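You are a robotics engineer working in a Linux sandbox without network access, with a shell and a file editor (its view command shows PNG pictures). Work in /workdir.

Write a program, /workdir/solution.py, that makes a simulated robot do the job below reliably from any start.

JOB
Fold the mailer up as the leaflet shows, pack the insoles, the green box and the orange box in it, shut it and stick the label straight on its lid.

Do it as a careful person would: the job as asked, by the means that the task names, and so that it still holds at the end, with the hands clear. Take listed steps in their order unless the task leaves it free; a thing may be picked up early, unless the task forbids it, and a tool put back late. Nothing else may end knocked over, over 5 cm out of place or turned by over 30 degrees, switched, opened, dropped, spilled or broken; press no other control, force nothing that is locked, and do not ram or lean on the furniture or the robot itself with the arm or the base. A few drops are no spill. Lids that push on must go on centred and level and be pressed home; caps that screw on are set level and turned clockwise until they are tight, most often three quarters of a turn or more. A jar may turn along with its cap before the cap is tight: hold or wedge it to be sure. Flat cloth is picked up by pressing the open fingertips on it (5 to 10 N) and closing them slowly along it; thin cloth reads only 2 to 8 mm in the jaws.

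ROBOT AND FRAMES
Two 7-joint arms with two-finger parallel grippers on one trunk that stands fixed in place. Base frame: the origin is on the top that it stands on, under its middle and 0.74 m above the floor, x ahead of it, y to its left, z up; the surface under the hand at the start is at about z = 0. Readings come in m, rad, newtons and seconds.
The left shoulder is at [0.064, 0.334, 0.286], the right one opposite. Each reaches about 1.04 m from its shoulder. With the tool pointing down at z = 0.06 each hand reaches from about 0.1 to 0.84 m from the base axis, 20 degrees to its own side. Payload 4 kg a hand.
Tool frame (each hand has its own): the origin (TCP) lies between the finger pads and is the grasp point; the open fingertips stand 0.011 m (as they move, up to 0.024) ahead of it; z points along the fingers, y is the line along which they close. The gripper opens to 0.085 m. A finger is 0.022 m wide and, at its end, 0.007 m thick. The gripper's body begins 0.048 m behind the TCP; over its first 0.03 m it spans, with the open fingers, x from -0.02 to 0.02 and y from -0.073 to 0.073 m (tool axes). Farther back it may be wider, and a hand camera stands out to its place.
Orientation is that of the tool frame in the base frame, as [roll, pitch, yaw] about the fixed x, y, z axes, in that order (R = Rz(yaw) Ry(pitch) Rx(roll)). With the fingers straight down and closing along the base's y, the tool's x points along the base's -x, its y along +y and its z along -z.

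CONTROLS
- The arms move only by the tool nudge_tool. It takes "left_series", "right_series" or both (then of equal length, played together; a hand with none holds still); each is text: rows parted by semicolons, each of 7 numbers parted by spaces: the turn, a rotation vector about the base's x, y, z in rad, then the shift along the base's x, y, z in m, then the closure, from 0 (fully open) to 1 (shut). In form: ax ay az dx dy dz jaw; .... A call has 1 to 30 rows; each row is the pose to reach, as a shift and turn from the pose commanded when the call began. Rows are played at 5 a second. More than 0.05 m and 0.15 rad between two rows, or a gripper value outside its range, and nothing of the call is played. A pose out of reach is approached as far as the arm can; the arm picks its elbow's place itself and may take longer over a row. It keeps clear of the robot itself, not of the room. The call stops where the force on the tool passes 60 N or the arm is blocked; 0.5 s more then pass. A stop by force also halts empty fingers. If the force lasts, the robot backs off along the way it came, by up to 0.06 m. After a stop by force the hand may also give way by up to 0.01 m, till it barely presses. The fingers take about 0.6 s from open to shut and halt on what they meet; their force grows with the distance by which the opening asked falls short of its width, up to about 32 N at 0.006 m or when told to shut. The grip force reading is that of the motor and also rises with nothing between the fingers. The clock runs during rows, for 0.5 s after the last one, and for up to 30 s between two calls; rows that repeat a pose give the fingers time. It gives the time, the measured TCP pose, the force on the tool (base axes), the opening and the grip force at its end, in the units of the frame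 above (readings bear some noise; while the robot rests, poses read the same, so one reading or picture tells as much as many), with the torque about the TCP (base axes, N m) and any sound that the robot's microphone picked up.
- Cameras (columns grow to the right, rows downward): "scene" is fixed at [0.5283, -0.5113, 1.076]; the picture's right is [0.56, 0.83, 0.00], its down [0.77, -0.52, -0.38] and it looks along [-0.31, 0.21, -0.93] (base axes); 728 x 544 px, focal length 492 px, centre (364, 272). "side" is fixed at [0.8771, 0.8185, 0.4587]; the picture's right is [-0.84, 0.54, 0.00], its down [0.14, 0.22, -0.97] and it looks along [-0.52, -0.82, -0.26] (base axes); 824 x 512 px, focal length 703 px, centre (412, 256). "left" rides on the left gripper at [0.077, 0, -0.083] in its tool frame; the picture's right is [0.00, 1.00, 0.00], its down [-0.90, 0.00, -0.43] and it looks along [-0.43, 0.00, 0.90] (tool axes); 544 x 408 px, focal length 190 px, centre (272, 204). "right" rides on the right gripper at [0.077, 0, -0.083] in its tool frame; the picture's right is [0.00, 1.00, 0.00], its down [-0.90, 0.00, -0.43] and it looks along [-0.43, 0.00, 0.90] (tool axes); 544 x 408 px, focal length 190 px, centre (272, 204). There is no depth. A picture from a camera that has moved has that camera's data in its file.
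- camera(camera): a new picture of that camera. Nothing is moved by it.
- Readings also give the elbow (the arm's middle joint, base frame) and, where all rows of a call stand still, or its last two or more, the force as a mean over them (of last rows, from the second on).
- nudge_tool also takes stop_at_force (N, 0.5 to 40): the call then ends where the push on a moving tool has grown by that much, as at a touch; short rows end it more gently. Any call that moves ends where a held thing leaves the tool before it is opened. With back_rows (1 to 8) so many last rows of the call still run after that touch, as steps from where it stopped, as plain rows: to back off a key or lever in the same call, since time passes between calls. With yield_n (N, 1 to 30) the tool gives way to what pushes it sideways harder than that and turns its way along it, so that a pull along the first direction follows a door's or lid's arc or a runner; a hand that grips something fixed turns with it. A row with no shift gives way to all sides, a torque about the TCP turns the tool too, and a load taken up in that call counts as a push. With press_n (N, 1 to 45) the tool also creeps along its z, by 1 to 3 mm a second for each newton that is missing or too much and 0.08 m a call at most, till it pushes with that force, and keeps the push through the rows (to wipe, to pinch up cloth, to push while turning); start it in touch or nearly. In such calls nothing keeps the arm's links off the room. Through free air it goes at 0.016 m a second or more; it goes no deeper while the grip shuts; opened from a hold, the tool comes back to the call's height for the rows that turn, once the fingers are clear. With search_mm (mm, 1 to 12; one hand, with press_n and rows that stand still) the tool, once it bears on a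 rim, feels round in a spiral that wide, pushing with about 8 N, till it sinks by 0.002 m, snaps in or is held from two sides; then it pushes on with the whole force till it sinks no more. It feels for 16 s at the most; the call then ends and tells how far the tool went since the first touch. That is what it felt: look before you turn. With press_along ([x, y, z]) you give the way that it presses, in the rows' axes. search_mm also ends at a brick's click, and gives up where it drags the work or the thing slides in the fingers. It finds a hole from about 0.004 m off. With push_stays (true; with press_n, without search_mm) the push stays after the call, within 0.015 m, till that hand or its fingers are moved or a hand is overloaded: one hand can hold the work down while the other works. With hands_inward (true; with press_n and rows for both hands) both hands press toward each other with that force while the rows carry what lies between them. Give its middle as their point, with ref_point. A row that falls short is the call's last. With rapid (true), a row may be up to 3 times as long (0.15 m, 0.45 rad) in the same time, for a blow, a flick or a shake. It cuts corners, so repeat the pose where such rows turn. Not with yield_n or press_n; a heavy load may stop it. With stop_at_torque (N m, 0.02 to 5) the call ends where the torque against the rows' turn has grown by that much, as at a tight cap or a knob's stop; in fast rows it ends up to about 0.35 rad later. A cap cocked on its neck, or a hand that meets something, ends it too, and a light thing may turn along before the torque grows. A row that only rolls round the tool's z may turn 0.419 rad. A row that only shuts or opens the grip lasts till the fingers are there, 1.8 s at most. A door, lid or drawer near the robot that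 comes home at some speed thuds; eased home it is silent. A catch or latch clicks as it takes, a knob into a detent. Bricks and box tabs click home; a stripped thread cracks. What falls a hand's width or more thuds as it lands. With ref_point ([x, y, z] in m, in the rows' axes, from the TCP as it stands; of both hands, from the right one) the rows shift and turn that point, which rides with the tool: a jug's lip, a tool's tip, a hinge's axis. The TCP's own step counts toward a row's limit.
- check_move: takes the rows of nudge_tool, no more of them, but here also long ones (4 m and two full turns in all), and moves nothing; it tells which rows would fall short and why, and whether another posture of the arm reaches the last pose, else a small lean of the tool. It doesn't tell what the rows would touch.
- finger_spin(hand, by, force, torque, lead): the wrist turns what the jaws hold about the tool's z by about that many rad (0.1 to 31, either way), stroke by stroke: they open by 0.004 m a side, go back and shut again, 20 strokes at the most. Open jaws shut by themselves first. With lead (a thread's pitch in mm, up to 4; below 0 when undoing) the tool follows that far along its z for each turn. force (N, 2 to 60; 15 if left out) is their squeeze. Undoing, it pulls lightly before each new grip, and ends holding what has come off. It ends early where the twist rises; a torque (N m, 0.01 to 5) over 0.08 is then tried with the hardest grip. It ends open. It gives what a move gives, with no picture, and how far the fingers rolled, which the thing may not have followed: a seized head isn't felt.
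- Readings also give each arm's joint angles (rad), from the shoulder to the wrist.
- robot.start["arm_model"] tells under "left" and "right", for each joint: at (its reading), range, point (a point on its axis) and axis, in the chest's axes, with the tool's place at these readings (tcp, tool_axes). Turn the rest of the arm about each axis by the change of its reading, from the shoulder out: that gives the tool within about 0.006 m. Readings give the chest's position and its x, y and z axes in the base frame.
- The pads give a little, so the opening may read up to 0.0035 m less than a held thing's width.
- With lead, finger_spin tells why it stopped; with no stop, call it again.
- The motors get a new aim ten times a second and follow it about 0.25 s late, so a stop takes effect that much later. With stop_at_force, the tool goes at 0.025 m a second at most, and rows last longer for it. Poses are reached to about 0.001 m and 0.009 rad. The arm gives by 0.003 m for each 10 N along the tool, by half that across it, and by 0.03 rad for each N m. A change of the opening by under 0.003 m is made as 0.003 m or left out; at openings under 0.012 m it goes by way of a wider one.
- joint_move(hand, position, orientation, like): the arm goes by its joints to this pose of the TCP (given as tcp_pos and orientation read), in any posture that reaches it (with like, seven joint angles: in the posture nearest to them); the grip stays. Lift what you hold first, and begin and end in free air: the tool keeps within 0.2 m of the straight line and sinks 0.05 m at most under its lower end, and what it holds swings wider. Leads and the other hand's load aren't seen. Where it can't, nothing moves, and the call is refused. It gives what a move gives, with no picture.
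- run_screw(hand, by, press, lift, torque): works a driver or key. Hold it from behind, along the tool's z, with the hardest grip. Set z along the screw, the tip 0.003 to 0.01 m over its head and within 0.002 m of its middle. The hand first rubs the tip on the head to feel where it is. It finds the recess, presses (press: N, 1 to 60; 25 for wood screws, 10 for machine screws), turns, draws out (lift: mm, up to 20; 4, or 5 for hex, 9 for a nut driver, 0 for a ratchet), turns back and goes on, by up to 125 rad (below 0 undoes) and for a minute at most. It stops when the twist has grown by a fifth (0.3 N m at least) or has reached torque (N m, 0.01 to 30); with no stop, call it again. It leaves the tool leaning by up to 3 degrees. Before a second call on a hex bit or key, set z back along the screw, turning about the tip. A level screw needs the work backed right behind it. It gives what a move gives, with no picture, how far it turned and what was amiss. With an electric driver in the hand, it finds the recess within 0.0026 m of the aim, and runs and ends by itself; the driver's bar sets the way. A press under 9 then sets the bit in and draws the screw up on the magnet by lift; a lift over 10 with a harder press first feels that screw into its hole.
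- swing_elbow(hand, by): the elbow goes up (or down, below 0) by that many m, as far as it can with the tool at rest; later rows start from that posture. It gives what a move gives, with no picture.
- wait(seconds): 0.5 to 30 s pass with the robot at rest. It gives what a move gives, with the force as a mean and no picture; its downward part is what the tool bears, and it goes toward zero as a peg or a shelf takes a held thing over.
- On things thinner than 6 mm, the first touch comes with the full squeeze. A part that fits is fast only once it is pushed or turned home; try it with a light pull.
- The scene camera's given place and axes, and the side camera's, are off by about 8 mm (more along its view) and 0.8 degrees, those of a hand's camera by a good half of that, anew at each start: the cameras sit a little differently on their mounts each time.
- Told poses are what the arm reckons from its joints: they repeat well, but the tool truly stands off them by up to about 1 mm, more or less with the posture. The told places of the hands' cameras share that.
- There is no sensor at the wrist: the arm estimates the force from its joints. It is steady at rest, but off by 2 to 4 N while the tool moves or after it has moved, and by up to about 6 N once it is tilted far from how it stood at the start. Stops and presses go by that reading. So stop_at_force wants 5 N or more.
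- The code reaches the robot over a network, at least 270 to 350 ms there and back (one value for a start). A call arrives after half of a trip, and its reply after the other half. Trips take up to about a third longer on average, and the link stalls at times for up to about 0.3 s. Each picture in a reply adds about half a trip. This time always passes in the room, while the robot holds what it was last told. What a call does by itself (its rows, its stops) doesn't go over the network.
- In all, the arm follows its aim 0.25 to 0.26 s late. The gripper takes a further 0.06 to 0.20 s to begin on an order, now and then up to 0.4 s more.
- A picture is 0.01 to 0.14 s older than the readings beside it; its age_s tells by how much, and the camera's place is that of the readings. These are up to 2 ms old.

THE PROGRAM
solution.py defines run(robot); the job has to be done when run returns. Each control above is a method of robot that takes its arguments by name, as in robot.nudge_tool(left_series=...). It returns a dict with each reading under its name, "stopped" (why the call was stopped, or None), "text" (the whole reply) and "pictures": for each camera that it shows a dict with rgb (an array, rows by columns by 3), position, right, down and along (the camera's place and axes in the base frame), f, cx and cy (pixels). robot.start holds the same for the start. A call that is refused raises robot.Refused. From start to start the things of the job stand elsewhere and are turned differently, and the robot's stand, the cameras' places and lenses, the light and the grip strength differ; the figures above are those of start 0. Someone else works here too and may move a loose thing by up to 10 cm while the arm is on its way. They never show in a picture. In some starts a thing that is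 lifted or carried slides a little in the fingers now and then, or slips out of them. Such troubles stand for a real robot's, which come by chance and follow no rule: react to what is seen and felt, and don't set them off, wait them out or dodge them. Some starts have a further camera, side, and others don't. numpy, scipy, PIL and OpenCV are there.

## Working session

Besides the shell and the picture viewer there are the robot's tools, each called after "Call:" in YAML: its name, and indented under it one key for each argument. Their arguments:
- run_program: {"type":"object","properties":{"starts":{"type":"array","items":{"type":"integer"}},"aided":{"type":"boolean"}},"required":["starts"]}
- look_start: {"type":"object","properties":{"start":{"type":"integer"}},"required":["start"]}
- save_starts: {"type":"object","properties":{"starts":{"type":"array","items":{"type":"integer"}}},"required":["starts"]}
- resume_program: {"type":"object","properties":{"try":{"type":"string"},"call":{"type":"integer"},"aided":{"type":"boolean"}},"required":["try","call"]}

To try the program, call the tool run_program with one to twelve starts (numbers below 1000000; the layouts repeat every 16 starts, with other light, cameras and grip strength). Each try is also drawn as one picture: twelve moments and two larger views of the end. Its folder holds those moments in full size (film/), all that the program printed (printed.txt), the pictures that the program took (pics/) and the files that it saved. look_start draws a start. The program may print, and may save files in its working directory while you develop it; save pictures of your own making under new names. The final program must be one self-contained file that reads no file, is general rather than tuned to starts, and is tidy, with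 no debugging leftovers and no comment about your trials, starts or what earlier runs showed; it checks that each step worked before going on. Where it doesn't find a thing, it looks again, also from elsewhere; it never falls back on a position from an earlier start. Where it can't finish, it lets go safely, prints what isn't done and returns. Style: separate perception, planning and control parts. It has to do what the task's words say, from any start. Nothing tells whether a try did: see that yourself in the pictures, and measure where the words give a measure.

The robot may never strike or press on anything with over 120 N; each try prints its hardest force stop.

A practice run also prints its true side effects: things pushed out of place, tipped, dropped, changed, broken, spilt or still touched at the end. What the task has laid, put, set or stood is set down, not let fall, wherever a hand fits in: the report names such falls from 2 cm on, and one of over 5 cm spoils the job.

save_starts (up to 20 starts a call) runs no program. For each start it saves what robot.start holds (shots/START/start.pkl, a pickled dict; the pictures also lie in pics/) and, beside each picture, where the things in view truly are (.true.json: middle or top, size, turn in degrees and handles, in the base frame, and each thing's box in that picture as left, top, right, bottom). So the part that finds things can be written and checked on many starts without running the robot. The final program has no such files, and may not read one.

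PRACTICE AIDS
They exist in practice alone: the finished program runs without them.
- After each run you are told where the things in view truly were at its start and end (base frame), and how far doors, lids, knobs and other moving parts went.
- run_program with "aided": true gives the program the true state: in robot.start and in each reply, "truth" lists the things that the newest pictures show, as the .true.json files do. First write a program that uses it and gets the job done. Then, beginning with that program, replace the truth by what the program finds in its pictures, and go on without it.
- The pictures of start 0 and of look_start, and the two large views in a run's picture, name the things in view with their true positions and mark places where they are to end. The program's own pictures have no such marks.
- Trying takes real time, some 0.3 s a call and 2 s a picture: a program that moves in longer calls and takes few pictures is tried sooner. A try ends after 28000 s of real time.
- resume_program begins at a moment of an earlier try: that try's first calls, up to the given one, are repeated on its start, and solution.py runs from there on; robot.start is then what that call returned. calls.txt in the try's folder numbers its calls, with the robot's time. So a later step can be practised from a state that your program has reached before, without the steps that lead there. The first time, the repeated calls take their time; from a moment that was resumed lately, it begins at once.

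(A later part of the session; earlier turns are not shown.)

View /workdir/runs/090_start240008/film.png

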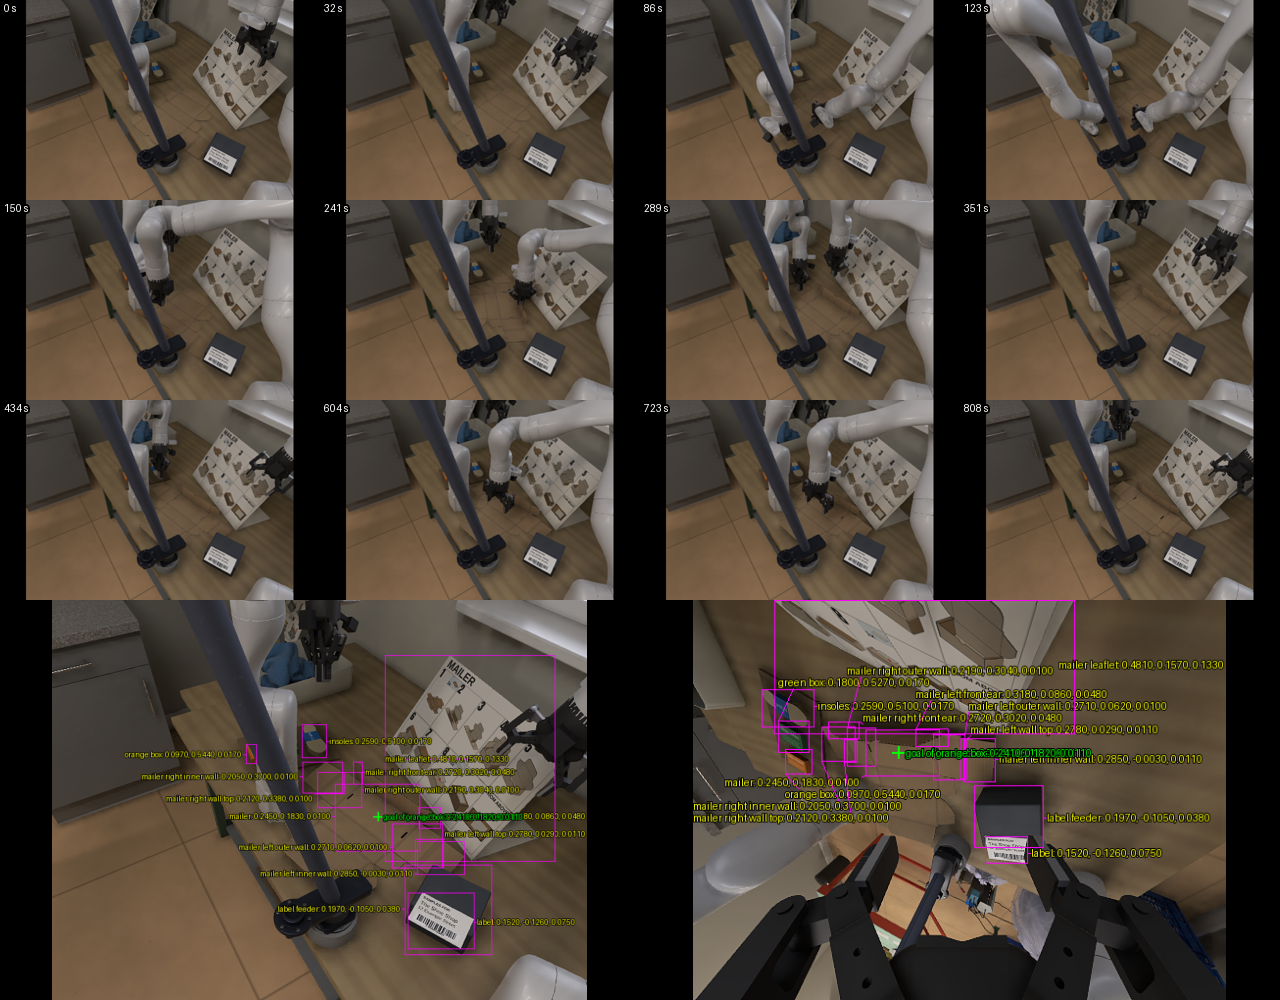

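```bash
cd /workdir && cp cand_090.py good_090.py && cut -c1-70 runs/090_start240008/calls.txt | sed -n 48,112p | awk '{printf "%s %s %s %s | ", $1,$2,$3,$4}'; ls runs/090_start240008/pics/*.png | xargs -n1 basename | tr '\n' ' '; cat dev/pics.py
```

```text
48 214.0 s joint_move | 49 215.3 s nudge_tool | 50 215.7 s camera | 51 216.4 s camera | 52 219.8 s nudge_tool | 53 221.0 s nudge_tool | 54 240.9 s nudge_tool | 55 247.4 s nudge_tool | 56 249.4 s nudge_tool | 57 249.7 s camera | 58 250.4 s camera | 59 257.7 s joint_move | 60 261.0 s nudge_tool | 61 261.5 s camera | 62 262.1 s camera | 63 264.5 s nudge_tool | 64 265.7 s nudge_tool | 65 266.0 s camera | 66 271.3 s nudge_tool | 67 272.7 s nudge_tool | 68 274.2 s nudge_tool | 69 277.5 s nudge_tool | 70 277.9 s camera | 71 278.6 s camera | 72 281.2 s nudge_tool | 73 282.3 s nudge_tool | 74 289.1 s nudge_tool | 75 292.9 s nudge_tool | 76 299.9 s wait | 77 304.6 s nudge_tool | 78 306.2 s nudge_tool | 79 308.2 s nudge_tool | 80 310.1 s nudge_tool | 81 314.9 s joint_move | 82 315.4 s camera | 83 316.0 s camera | 84 333.4 s nudge_tool | 85 335.6 s nudge_tool | 86 336.7 s nudge_tool | 87 338.5 s nudge_tool | 88 340.7 s nudge_tool | 89 342.2 s nudge_tool | 90 345.0 s joint_move | 91 346.7 s nudge_tool | 92 349.6 s joint_move | 93 350.7 s nudge_tool | 94 351.1 s camera | 95 351.8 s camera | 96 385.5 s joint_move | 97 389.3 s nudge_tool | 98 389.7 s camera | 99 390.3 s camera | 100 393.1 s nudge_tool | 101 394.2 s nudge_tool | 102 401.1 s nudge_tool | 103 404.8 s nudge_tool | 104 411.7 s wait | 105 416.5 s nudge_tool | 106 418.0 s nudge_tool | 107 419.3 s nudge_tool | 108 421.0 s nudge_tool | 109 425.8 s joint_move | 110 426.2 s camera | 111 426.7 s camera | 112 430.5 s nudge_tool | 000_left.png 000_right.png 000_scene.png 000_side.png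 004_left.png 008_right.png 009_left.png 010_right.png 014_left.png 018_right.png 019_right.png 020_left.png 025_right.png 026_left.png 030_left.png 041_right.png 042_left.png 050_right.png 051_left.png 058_right.png 059_left.png 065_right.png 066_left.png 073_right.png 074_left.png 078_right.png 079_left.png 082_right.png 088_right.png 089_left.png 102_right.png 103_left.png 115_right.png 117_left.png 121_right.png 122_left.png 134_right.png 135_left.png 147_right.png 148_left.png 152_right.png 153_left.png 165_right.png 166_left.png 178_right.png 179_left.png 183_right.png 184_left.png 196_right.png 197_left.png 209_right.png 210_left.png 214_right.png 215_left.png 227_right.png 228_left.png """pics.py run cols name... -> v/a.png"""
import sys,glob
from PIL import Image
d=glob.glob('/workdir/runs/'+sys.argv[1].replace('_','_start'))[0]; c=int(sys.argv[2]); N=sys.argv[3:]
I=[Image.open(glob.glob(d+'/pics/'+n+'*.png')[0]) for n in N]; w,h=max(i.width for i in I),max(i.height for i in I)
W=Image.new('RGB',(w*c,h*-(-len(N)//c)))
for k,i in enumerate(I): W.paste(i,(w*(k%c),h*(k//c)))
W.save('/workdir/v/a.png')
```

```bash
cd /workdir && cmp solution.py good_090.py && echo same && wc -l solution.py && ls runs | tail -15 && cat runs/090_start240008/printed.txt | tail -30
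```

```text
same
2261 solution.py
087_start960015
088_start950014
089_start950014
090_start120014
090_start130012
090_start140000
090_start150001
090_start160002
090_start170003
090_start180004
090_start190005
090_start220006
090_start230007
090_start240008
090_start250009
While trying to fold the back wall up: the fold back is at 0 degrees
While trying to fold the back wall up: the fold back is at 0 degrees
While trying to fold the back wall up: the fold back is at -0 degrees
While trying to fold the back wall up: the fold back is at -1 degrees
While trying to fold the back wall up: the fold back is at 1 degrees
Not done: fold the back wall up; fold the first side in; fold the second side in; pack the insoles; pack the green box; pack the orange box; fold the tuck flap and the first wing in; fold the second wing in; shut the lid; stick the label on; make sure that the lid stays shut
```

View /workdir/runs/090_start250009/film.png

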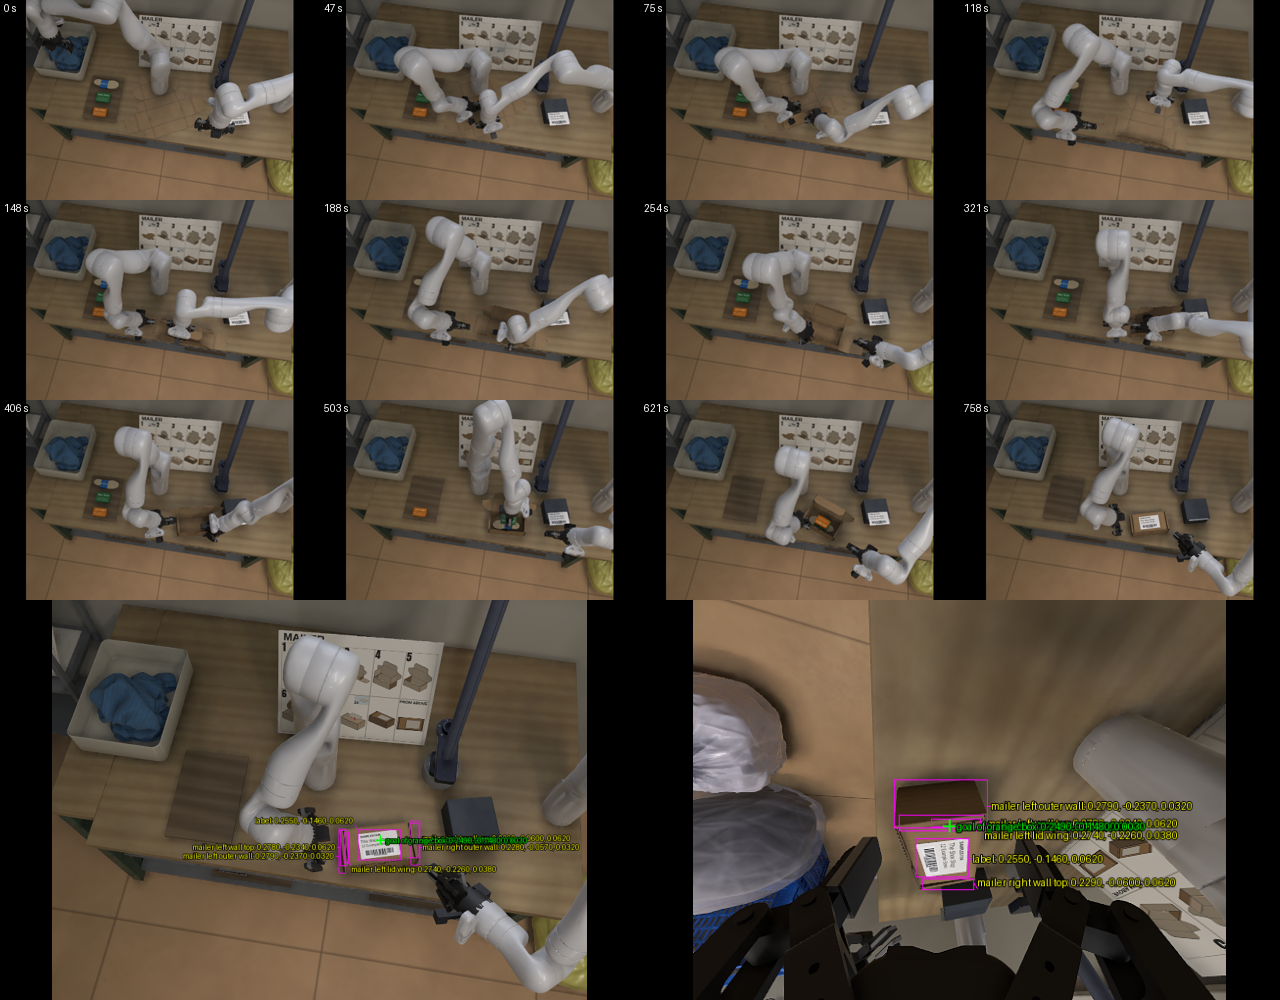

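```bash
cd /workdir && python3 dev/pics.py 090_240008 2 073 074 078 079 088 089 102 103; cat runs/090_start240008/calls.txt | sed -n 50,85p | cut -c1-220; ls runs/090_start240008/pics | tr '\n' ' '
```

```text
50 215.7 s camera
51 216.4 s camera
52 219.8 s nudge_tool
53 221.0 s nudge_tool
54 240.9 s nudge_tool
55 247.4 s nudge_tool
56 249.4 s nudge_tool
57 249.7 s camera
58 250.4 s camera
59 257.7 s joint_move
60 261.0 s nudge_tool
61 261.5 s camera
62 262.1 s camera
63 264.5 s nudge_tool
64 265.7 s nudge_tool
65 266.0 s camera
66 271.3 s nudge_tool
67 272.7 s nudge_tool
68 274.2 s nudge_tool
69 277.5 s nudge_tool
70 277.9 s camera
71 278.6 s camera
72 281.2 s nudge_tool
73 282.3 s nudge_tool
74 289.1 s nudge_tool
75 292.9 s nudge_tool
76 299.9 s wait
77 304.6 s nudge_tool
78 306.2 s nudge_tool
79 308.2 s nudge_tool
80 310.1 s nudge_tool
81 314.9 s joint_move
82 315.4 s camera
83 316.0 s camera
84 333.4 s nudge_tool
85 335.6 s nudge_tool
000_left.json 000_left.png 000_right.json 000_right.png 000_scene.json 000_scene.png 000_side.json 000_side.png 004_left.json 004_left.png 008_right.json 008_right.png 009_left.json 009_left.png 010_right.json 010_right.png 014_left.json 014_left.png 018_right.json 018_right.png 019_right.json 019_right.png 020_left.json 020_left.png 025_right.json 025_right.png 026_left.json 026_left.png 030_left.json 030_left.png 041_right.json 041_right.png 042_left.json 042_left.png 050_right.json 050_right.png 051_left.json 051_left.png 058_right.json 058_right.png 059_left.json 059_left.png 065_right.json 065_right.png 066_left.json 066_left.png 073_right.json 073_right.png 074_left.json 074_left.png 078_right.json 078_right.png 079_left.json 079_left.png 082_right.json 082_right.png 088_right.json 088_right.png 089_left.json 089_left.png 102_right.json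 102_right.png 103_left.json 103_left.png 115_right.json 115_right.png 117_left.json 117_left.png 121_right.json 121_right.png 122_left.json 122_left.png 134_right.json 134_right.png 135_left.json 135_left.png 147_right.json 147_right.png 148_left.json 148_left.png 152_right.json 152_right.png 153_left.json 153_left.png 165_right.json 165_right.png 166_left.json 166_left.png 178_right.json 178_right.png 179_left.json 179_left.png 183_right.json 183_right.png 184_left.json 184_left.png 196_right.json 196_right.png 197_left.json 197_left.png 209_right.json 209_right.png 210_left.json 210_left.png 214_right.json 214_right.png 215_left.json 215_left.png 227_right.json 227_right.png 228_left.json 228_left.png 
```

View /workdir/v/a.png

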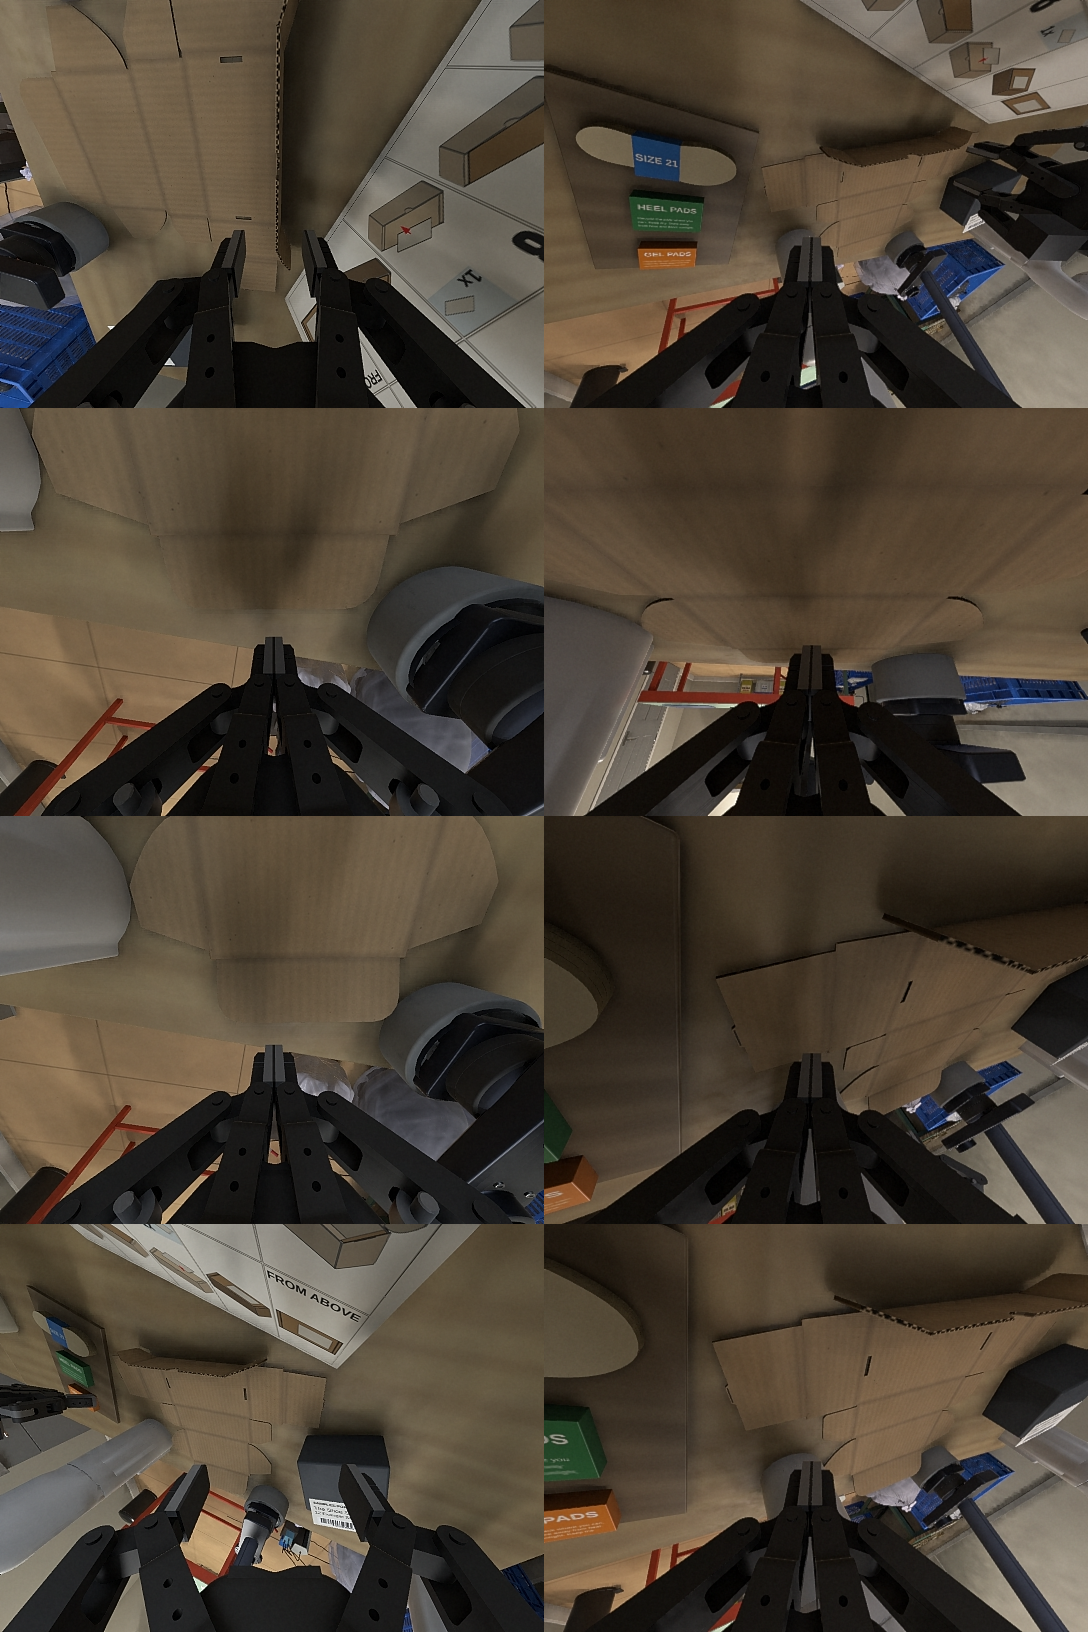

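```bash
cd /workdir && wc -l src/*.py && cat src/s_job.py
```

```text
   181 src/a_geom.py
    98 src/b_model.py
   194 src/c_edges.py
    31 src/d_mount.py
    89 src/e_card.py
   100 src/f_map.py
    58 src/g_things.py
    98 src/h_eyes.py
   226 src/k_kin.py
   471 src/m_plans.py
   147 src/p_rig.py
   568 src/s_job.py
  2261 total


# ======================================================================================================
# Control: the job
# ======================================================================================================

TRIES = 5

# How the lid may stand if it has not shut: sprung back, with its flap outside the front wall, or still open.
LID_MISHAPS = [{"lid": lid, "tuck": tuck} for lid, tuck in ((76, 100), (50, 64), (55, 20), (15, 82))]


def both(name, angle):
    return {(name, side): angle for side in (1, -1)}


def side_folds(side, *angles):
    return {(name, side): angle for name, angle in zip(("outer", "top", "inner"), angles)}


class Job:
    """Each step begins with the hands free, skips what is done already, and raises Trouble where a check fails."""

    def __init__(self, robot):
        self.set_up(Rig(robot, robot.start, mirrored=False))

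    def set_up(self, rig):
        self.rig = rig
        self.room = Room(rig.arms)
        self.eyes = Eyes(rig.pictures_in(rig.robot.start), rig.mirrored)
        self.mailer = self.label = None
        self.folds = {}
        self.goods = {}
        self.packed = []
        self.label_grip = None
        self.places = {}
        self.undone = []

    # ---- looking

    def views(self, *hands):
        poses = {hand: self.rig.pose(hand) for hand in HANDS}
        return [self.eyes.view(hand, self.rig.picture(hand), poses) for hand in hands or HANDS]

    def locate(self, *hands):
        self.check({}, hands, otherwise=())

    def check(self, meant, hands=HANDS, otherwise=({},), within=12):
        """Finds the mailer anew, and checks the angles of what has just been folded."""
        place, angles = self.eyes.find_mailer(self.views(*hands), self.mailer, self.folds, [meant, *otherwise])
        if place is None:
            raise Trouble("the mailer is not where it was")
        moved, self.mailer = place.distance(self.mailer), place
        amiss = [name for name in meant if abs(angles[name] - meant[name]) > within]
        self.folds.update(angles if amiss else meant)
        if amiss:
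            raise Trouble("; ".join(f"the fold {name} is at {angles[name]:.0f} degrees" for name in amiss))
        if moved > 0.025:
            raise Trouble("the mailer has moved")

    def follow(self, hand):
        """Keeps track of the mailer while the other hand carries something to it."""
        with contextlib.suppress(Trouble):
            self.locate(hand)

    def lacks(self, name, angle):
        return self.folds.get(name, 0) < angle

    def survey(self):
        """Finds the things and plans where to work. The plans want the goods on the right of the label."""
        first = not self.mailer
        self.search()
        if first and self.goods[GOODS[0]].place.origin[1] > self.label.origin[1]:
            self.set_up(Rig(self.rig.robot, self.rig.reading, mirrored=True))
            self.search()
        self.places = choose_places(self.room, self.peel_plan().held)

    def search(self):
        """Looks for all that is still needed, from one pair of places after another."""
        found = {"mailer": None}
        for stations in survey_stations(self.rig.aim):
            if all([self.take_station(hand, pose) for hand, pose in stations.items()]):
                found = {name: seen or found.get(name) for name, seen in self.look_around(self.views()).items()}
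            missing = [name for name, seen in found.items() if not seen]
            if not missing:
                return self.note(found)
        raise Trouble("not found: " + ", ".join(missing))

    def take_station(self, hand, pose):
        self.rig.repose(hand, pose)
        self.rig.move(hand, [pose])
        return hand in self.eyes.mounts or self.eyes.calibrate(hand, self.rig.picture(hand), self.rig.pose(hand))

    def look_around(self, views):
        """The things by their names, with None for those that the views do not show."""
        if self.folds:
            mailer, _ = self.eyes.find_mailer(views, self.mailer, self.folds, [{}])
            mailer = mailer or self.eyes.search_mailer(views, self.folds)
        elif mailer := self.eyes.search_mailer(views, {}):
            self.room.bench_front = np.inf if mailer.faces_robot() else find_bench_front(views, mailer)
            if mailer.faces_robot() and (leaflet := self.eyes.find_leaflet(views, mailer)):
                self.room.things["leaflet"] = Easel(leaflet)
        return {"mailer": mailer, "label": self.label if self.label_grip else self.eyes.find_label(views),
                **{goods.name: self.eyes.find_goods(views, goods) for goods in GOODS if goods not in self.packed}}

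    def note(self, found):
        self.mailer, self.label = found["mailer"], found["label"]
        self.goods = {goods: found[goods.name] for goods in GOODS if goods.name in found}
        self.room.things["feeder"] = feeder_block(self.label)
        for goods, seen in self.goods.items():
            self.room.things.setdefault(goods.name, board_block(goods, seen.place))

    # ---- moves in the mailer's frame

    def travel(self, *ways, place=None):
        self.rig.travel(**{way.hand: (place or self.mailer).carry(way.poses) for way in ways})

    def stroke(self, *ways, place=None):
        for way in ways:
            self.rig.move(way.hand, (place or self.mailer).carry(way.poses))

    def repose(self, way, swivel=0, place=None, over=0):
        self.rig.repose(way.hand, (place or self.mailer).carry(way.poses)[0].shifted(over * Z), swivel)

    def rise(self, height, *hands):
        goals = {hand: [self.rig.aim[hand].at_height(height)] for hand in hands if self.rig.aim[hand].tip[2] < height}
        self.rig.travel(**goals)

    def aside(self, side, place):
        return self.room.best_plan(plans_aside(side), place).waits

    def step_aside(self, side):
        way = self.aside(side, self.mailer)
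        self.travel(way)
        if self.rig.twisted(way.hand):
            self.repose(way)

    def hold(self, way, force, slant=-0.5):
        """Presses with a fingertip; the arm's own give makes the force."""
        pose = self.mailer.carry(way.poses)[0]
        touch = pose.shifted((abs(pose.axes[2, 0]) * PAD[0] + 0.001) * Z)
        press, sink = slant * pose.axes[:, 2] * [1, 1, 0] - Z, force / 3300
        self.rig.move(way.hand, [0.2, touch.shifted(0.012 * Z), 0.04, touch, touch.shifted(sink * press)])
        felt = self.rig.force(way.hand)[2]
        if felt < force - 4:
            self.rig.move(way.hand, [touch.shifted(sink * min(force / max(felt, 1), 2) * press)], 0.04)
        if self.rig.force(way.hand)[2] < force / 2:
            raise Trouble("the finger found nothing to press on")

    def unhold(self, way):
        aim = self.rig.aim[way.hand]
        self.rig.move(way.hand, [aim.shifted(0.025 * Z + 0.011 * aim.axes[:, 2] * [1, 1, 0])], 0.06)
        self.rig.settle(way.hand)

    def crease(self, plan, seconds):
        """Bends a panel and keeps it so while the crease sets."""
        self.stroke(plan.bend)
        self.rig.wait(seconds)
        self.stroke(plan.relax)

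    def pinch(self, way, thickness):
        self.stroke(way)
        if abs(self.rig.read(way.hand, "width") - thickness) > 0.6 * thickness:
            raise Trouble("the fingers missed the card")

    def slide(self, hand, goal, lift=0, share=1):
        """Slides the mailer, which a hand holds, to a goal or a share of the way there."""
        grip = self.mailer.own_pose(self.rig.aim[hand])
        route = self.room.route(plan_slide(Way(hand, [grip]), self.folds), self.mailer, goal)
        route = route[:int(share * len(route))]
        poses = [place.carry([grip.shifted(lift * Z)])[0] for place in route] + route[-1].carry([grip])
        try:
            self.rig.move(hand, poses)
        finally:
            self.mailer = Place.held(grip, self.rig.aim[hand])
        if self.rig.read(hand, "width") < 0.4 * CARD:
            raise Trouble("the mailer slipped from the fingers")

    def carry(self, hand, stage, lift=0):
        if self.places[stage].distance(self.mailer) > 0.008:
            self.slide(hand, self.places[stage], lift)

    # ---- the walls

    def lift_edge(self, plan):
        for _ in range(TRIES):
            self.travel(plan.worker_comes, plan.holder_comes)
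            self.locate()
            self.hold(plan.hold, 32)
            self.locate(plan.lift.hand)
            self.stroke(plan.lift)
            pushed = self.rig.force(plan.lift.hand)
            self.stroke(plan.leave)
            if (pushed - self.rig.force(plan.lift.hand)) @ self.mailer.axes @ plan.radial > 3.5:
                return
            self.unhold(plan.hold)
        raise Trouble("the card's edge did not come up")

    def fold_front(self):
        plan = self.room.best_plan(plans_front(self.mailer), self.mailer)
        if self.mailer.faces_robot():
            self.repose(plan.worker_comes, over=0.15)
        if self.lacks("front", 15):
            self.lift_edge(plan)
            self.folds["front"] = 23
        else:
            self.travel(plan.worker_comes, plan.holder_comes)
            self.hold(plan.hold, 32)
        self.crease(plan, 6)
        self.unhold(plan.hold)
        self.folds.update(both("front ear", -11))
        self.rise(0.1, *HANDS)
        self.check({"front": 84})

    def bring(self, stage):
        """Slides the mailer by its front wall to its place for a stage, unless it lies there."""
        goal = self.places[stage]
        if goal.distance(self.mailer) > 0.011:
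            plan, rightmost = plan_drag(-X), goal.moved(min(0, goal.to_own(self.mailer.origin)[0] + 0.06), 0, 0)
            self.rise(0.1, *HANDS)
            self.travel(self.aside(-1, rightmost), place=rightmost)
            self.travel(plan.comes)
            self.locate()
            self.pinch(plan.grip, CARD)
            self.carry(plan.grip.hand, stage)
            self.stroke(plan.release)
            self.locate()

    def turn_round(self, goal):
        """Slides a mailer that faces far away from a goal round to it; the wrist needs two grips for half a turn."""
        for camera, least, share in ((X, 115, 0.45), (-X, 55, 1)):
            if abs(wrap(goal.yaw - self.mailer.yaw)) > rad(least):
                plan = self.room.best_plan([plan_drag(camera, x) for x in (40, 22, -22)], self.mailer)
                self.rise(0.18, *HANDS)
                self.repose(self.aside(-1, goal), place=goal, over=0.05)
                self.repose(plan.comes, plan.swivel, over=0.07)
                self.travel(plan.comes)
                self.locate()
                self.pinch(plan.grip, CARD)
                self.stroke(plan.straighten)
                self.slide("left", goal, share=share)
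                self.stroke(plan.release)
                self.locate()

    def fold_back(self):
        self.turn_round(self.places["back"])
        self.bring("back")
        lift, plan = plan_tuck_lift(), plan_back()
        self.repose(lift.ready, lift.swivel)
        if self.lacks("tuck", 15):
            self.lift_edge(lift)
            self.folds["tuck"] = 23
            self.unhold(lift.hold)
        self.travel(plan.holder_comes, plan.worker_comes)
        self.check({"tuck": 23}, otherwise=())
        self.hold(plan.hold, 34)
        self.crease(plan, 6)
        self.unhold(plan.hold)
        self.folds.update({"front": 80, "lid": 3, **both("back ear", -15)})
        self.rise(0.09, "right")
        self.step_aside(1)
        self.check({"back": 86})

    def fold_side(self, side):
        if self.lacks(("inner", side), 15):
            self.bring(("lift", side))
            lift = plan_side_lift(side)
            self.lift_edge(lift)
            self.folds["inner", side] = 23
            self.unhold(lift.hold)
        clamp, roll = plan_clamp(side), plan_roll(side)
        self.clamp(clamp, roll.looks)
        self.present(side, ("roll", side))
        if self.lacks(("outer", side), 80):
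            if not self.lacks(("outer", side), 35):
                self.stroke(roll.unroll)
                self.folds.update(side_folds(side, 20, 15, 35))
            self.fold_ears(side, roll)
            self.roll_wall(side, roll)
        if side < 0:
            lid = plan_open_lid()
            self.travel(lid.comes)
            self.crease(lid, 1)
        self.step_aside(side)
        self.carry(clamp.grip.hand, ("lift", -1) if side > 0 else "pack", 0.004)
        self.stroke(clamp.release)
        self.step_aside(-side)
        self.check({} if side > 0 else {"lid": -24}, otherwise=())

    def clamp(self, plan, other_way):
        self.rise(0.1, *HANDS)
        for side, hand in HAND_AT.items():
            if self.rig.read(hand, "joint angles")[5] < 0:
                self.step_aside(side)
        self.travel(plan.comes, other_way)
        for hand in HANDS:
            self.rig.raise_elbow(hand)
        self.locate()
        self.pinch(plan.grip, CARD)
        self.folds["front"] = 90

    def present(self, side, stage):
        """Slides the clamped mailer to its place for a stage, and looks at the side that is to be worked on."""
        if self.places[stage].distance(self.mailer) > 0.05:
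            self.step_aside(side)
        self.carry(HAND_AT[-side], stage, 0.004)
        self.travel(plan_roll(side).looks)
        self.locate(HAND_AT[side])

    def fold_ears(self, side, roll):
        for name, end, seconds in (("back ear", 1, 7), ("front ear", -1, 3)):
            if self.lacks((name, side), 85):
                ear, elsewhere = plan_ear(side, end), (name, side) in self.places
                if elsewhere:
                    self.present(side, (name, side))
                self.travel(ear.comes)
                self.crease(ear, seconds)
                self.folds[name, side] = 84
                if elsewhere:
                    self.travel(roll.looks)
                    self.present(side, ("roll", side))
        self.travel(roll.looks)
        self.check({("back ear", side): 92, ("front ear", side): 92}, [HAND_AT[side]])
        if side > 0:
            self.travel(roll.goes_behind)
            self.stroke(roll.right_back)

    def roll_wall(self, side, roll):
        hand, clicks = HAND_AT[side], self.rig.clicks
        sprung = [side_folds(side, 51, 50, 45), side_folds(side, 51, 32, 68)]
        self.travel(roll.comes)
        self.folds.update(sprung[0])
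        self.stroke(roll.raise_wall, roll.curl, roll.pinch)
        if self.rig.read(hand, "width") < 0.0115:
            self.stroke(roll.rock_in)
        if self.rig.clicks == clicks:
            self.stroke(roll.rock_out, roll.rock_in)
        self.stroke(roll.release)
        self.travel(roll.looks)
        self.check({**side_folds(side, 90, 86, 93), "back": 89}, [hand], sprung, within=20)
        self.travel(roll.over_top)
        self.hold(roll.press_home, 25, slant=0)
        self.unhold(roll.press_home)
        self.rise(0.1, hand)

    # ---- the goods

    def lies_in_mailer(self, goods):
        return self.eyes.lies_in_mailer(self.views("right"), goods, CARD + GOODS_HEIGHT * len(self.packed), self.mailer)

    def pack(self, goods):
        self.step_aside(1)
        self.set_down(goods, self.pick_up(goods))
        if not self.lies_in_mailer(goods):
            self.stroke(sweep_rim(self.mailer.own_pose(self.rig.aim["right"]).axes))
            if not self.lies_in_mailer(goods):
                raise Trouble("it does not lie in the mailer")
        self.packed.append(goods)

    def transfer(self, goods):
        neighbours = [goods_block(other, self.goods[other]) for other in GOODS[GOODS.index(goods) + 1:]]
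        return plan_transfer(self.rig.arms["right"], goods, self.goods[goods], self.mailer,
                             [mailer_block(self.mailer), *neighbours])

    def come_over(self, goods):
        """Brings the open hand down over one of the goods, following it if it is moved."""
        rig, near = self.rig, False
        for _ in range(2 * TRIES):
            was, take = self.goods[goods], self.transfer(goods).take
            over = ajar(take).shifted(0.025 * Z) if near else take.opened(FULL_GAP).at_height(0.09)
            height = max(0.09, rig.aim["right"].tip[2])
            rig.travel(right=[rig.aim["right"].at_height(height), over.at_height(0.09), over])
            seen = self.eyes.find_goods(self.views("right"), goods, was.top - GOODS_HEIGHT, was.place)
            if seen:
                self.goods[goods] = seen
            elif not near:
                break
            moved = seen.place.distance(was.place, np.pi) if seen else np.inf
            if near and moved < 0.008:
                return
            near = moved < 0.02
        raise Trouble("it is not where it was")

    def pick_up(self, goods):
        """Returns the pose, in the mailer's frame, in which the held thing would stand on its floor."""
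        rig = self.rig
        rig.travel(right=[Pose(self.mailer.to_base(mm(-200, -30, 120)), rig.aim["right"].axes, FULL_GAP)])
        self.come_over(goods)
        plan = self.transfer(goods)
        take = plan.take
        rig.travel(right=[ajar(take).shifted(0.024 * Z)])
        rig.lower("right", ajar(take))
        if rig.aim["right"].tip[2] > take.tip[2] + 0.005:
            raise Trouble("there was no room for the fingers")
        rig.move("right", [take.opened(take.gap + 0.003), take.squeezing()], 0.06)
        width = self.held_width()
        if plan.by_an_end:
            rig.move("right", [rig.aim["right"].shifted(0.035 * plan.away)], 0.04)
            raise Trouble("it first had to be drawn clear of its neighbour")
        rig.move("right", [take.opened(width).squeezing().at_height(0.1)], 0.12)
        self.held_width()
        return plan.put

    def held_width(self):
        width = float(self.rig.read("right", "width"))
        if width < 0.012:
            raise Trouble("it is not between the fingers")
        return width

    def set_down(self, goods, grip):
        rig, put = self.rig, grip.opened(self.held_width()).squeezing()
        self.travel(Way("right", [put.at_height(0.1).shifted(mm(-200, -15, 0))]))
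        self.held_width()
        self.follow("left")
        self.travel(Way("right", [put.at_height(0.1)]))
        self.stroke(Way("right", [put.at_height(0.085)]))
        low = self.mailer.carry([put.shifted((0.035 if self.packed else 0.029) * Z)])[0]
        rig.lower("right", low)
        loose = Pose.from_tcp(rig.aim["right"].tcp, low.axes, grip.gap + goods.play)
        clear = loose.shifted(0.02 * Z).opened(min(loose.gap + 0.008, FULL_GAP))
        rig.move("right", [loose, loose, loose, 0.04, clear, 0.2, clear.at_height(0.11)])

    # ---- the lid

    def fold_flaps(self, side):
        """Folds a wing in, and before the first wing the tuck flap."""
        wall, wing = plan_wall_grip(-side), plan_wing(side)
        self.step_aside(side)
        self.travel(wall.comes)
        self.locate()
        self.pinch(wall.grip, 0.010)
        self.carry(wall.grip.hand, ("wing", side))
        if self.lacks("tuck", 65):
            self.fold_tuck()
        self.travel(wing.comes)
        self.check({"lid": -10, "tuck": 82})
        self.crease(wing, 3)
        self.step_aside(side)
        self.check({("wing", side): 91, "lid": -13})
        self.carry(wall.grip.hand, ("wing", 1) if side < 0 else "shut")
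        self.stroke(wall.release)

    def fold_tuck(self):
        plan = plan_tuck(self.folds["lid"], self.folds["tuck"])
        self.travel(plan.comes)
        self.rig.raise_elbow("right")
        self.locate()
        self.pinch(plan.grip, CARD)
        self.crease(plan, 4)
        self.stroke(plan.release)
        self.folds["wing", -1] = -10

    def refold_tuck(self):
        plan = plan_steady()
        self.step_aside(-1)
        self.travel(plan.comes)
        self.locate()
        self.hold(plan.hold, 25, slant=0.5)
        self.fold_tuck()
        self.rise(0.1, "left")
        self.step_aside(-1)
        self.check({"lid": 10, "tuck": 82}, within=25)

    def shut(self):
        if self.lacks("tuck", 45):
            self.refold_tuck()
        plan = plan_shut(self.folds["lid"], self.folds["tuck"])
        if self.lacks("lid", 85):
            self.close_lid(plan)
        self.travel(plan.looks)
        self.check({"lid": 89}, ["right"], LID_MISHAPS, within=7)

    def close_lid(self, plan):
        self.travel(plan.holder_comes, plan.worker_comes)
        self.repose(plan.ready, 0.3)
        self.locate()
        self.hold(plan.hold, 25, slant=0.5)
        self.locate()
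        if self.lacks("lid", 62) or self.lacks("tuck", 80):
            self.stroke(plan.catch, plan.guide)
            if self.rig.read("left", "width") > 0.045:
                self.rig.let_go()
                return
        else:
            self.stroke(plan.descend)
        self.crease(plan, 8)
        self.rig.move("right", [self.rig.aim["right"].shifted(0.03 * Z)], 0.04)

    # ---- the label

    def peel_plan(self):
        return self.room.best_plan(plans_peel(self.label), self.label, but=["feeder"])

    def peel_label(self):
        plan = self.peel_plan()
        self.rig.travel(left=[self.rig.aim["left"].at_height(0.2).shifted(0.1 * Y)])
        self.repose(plan.ready, place=self.label)
        label = self.eyes.find_label(self.views("left"), self.label)
        if not label:
            raise Trouble("the label is not where it was")
        self.label = label
        if label.faces_robot():
            self.repose(plan.comes, place=label, over=0.05)
        self.travel(plan.comes, place=label)
        label = self.eyes.find_label(self.views("left"), label)
        if not label or label.distance(self.label, np.pi) > 0.007:
            raise Trouble("the label has moved")
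        self.stroke(plan.grip, plan.peel, place=self.label)
        self.label_grip = plan.held
        if label.faces_robot():
            self.travel(plan.leaves, place=label)

    def stick_label(self):
        if not self.label_grip:
            self.peel_label()
        plan = plan_stick(self.label_grip)
        self.travel(plan.other_looks)
        self.follow("right")
        self.travel(plan.comes, plan.other_looks)
        if self.label.faces_robot():
            self.rig.raise_elbow("left")
        self.label_grip = self.eyes.find_held_label(self.views("right"), self.rig.pose("left"), self.label_grip)
        if not self.label_grip:
            raise Trouble("the label is not between the fingers")
        plan = plan_stick(self.label_grip)
        self.stroke(plan.lay, plan.pin, plan.release, plan.dab)
        self.travel(plan.inspect)
        label = self.eyes.find_stuck_label(self.views("right"), self.mailer)
        if not label or norm(label.origin - self.mailer.origin) > 0.015:
            self.undone.append("get the label on the middle of the lid")
        elif abs(wrap(label.yaw - self.mailer.yaw, np.pi)) > rad(5):
            self.undone.append("get the label straight")

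    # ---- the whole

    def steps(self):
        return [("fold the front wall up", self.fold_front),
                ("fold the back wall up", self.fold_back),
                ("fold the first side in", partial(self.fold_side, 1)),
                ("fold the second side in", partial(self.fold_side, -1)),
                *[(f"pack the {goods.name}", partial(self.pack, goods)) for goods in GOODS],
                ("fold the tuck flap and the first wing in", partial(self.fold_flaps, -1)),
                ("fold the second wing in", partial(self.fold_flaps, 1)),
                ("shut the lid", self.shut),
                ("stick the label on", self.stick_label),
                ("make sure that the lid stays shut", self.shut)]

    def attempt(self, name, step):
        """Tries a step; after a failure the hands let go, and all is looked at anew."""
        for count in range(TRIES):
            try:
                if count or not self.mailer:
                    self.survey()
                step()
                return True
            except (Trouble, self.rig.robot.Refused) as trouble:
                print(f"While trying to {name}: {trouble}")
                self.rig.let_go()
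        return False


def run(robot):
    job = Job(robot)
    steps = job.steps()
    while steps and job.attempt(*steps[0]):
        steps.pop(0)
    undone = job.undone + [name for name, _ in steps]
    print("Not done: " + "; ".join(undone) if undone else "All steps are done.")
```

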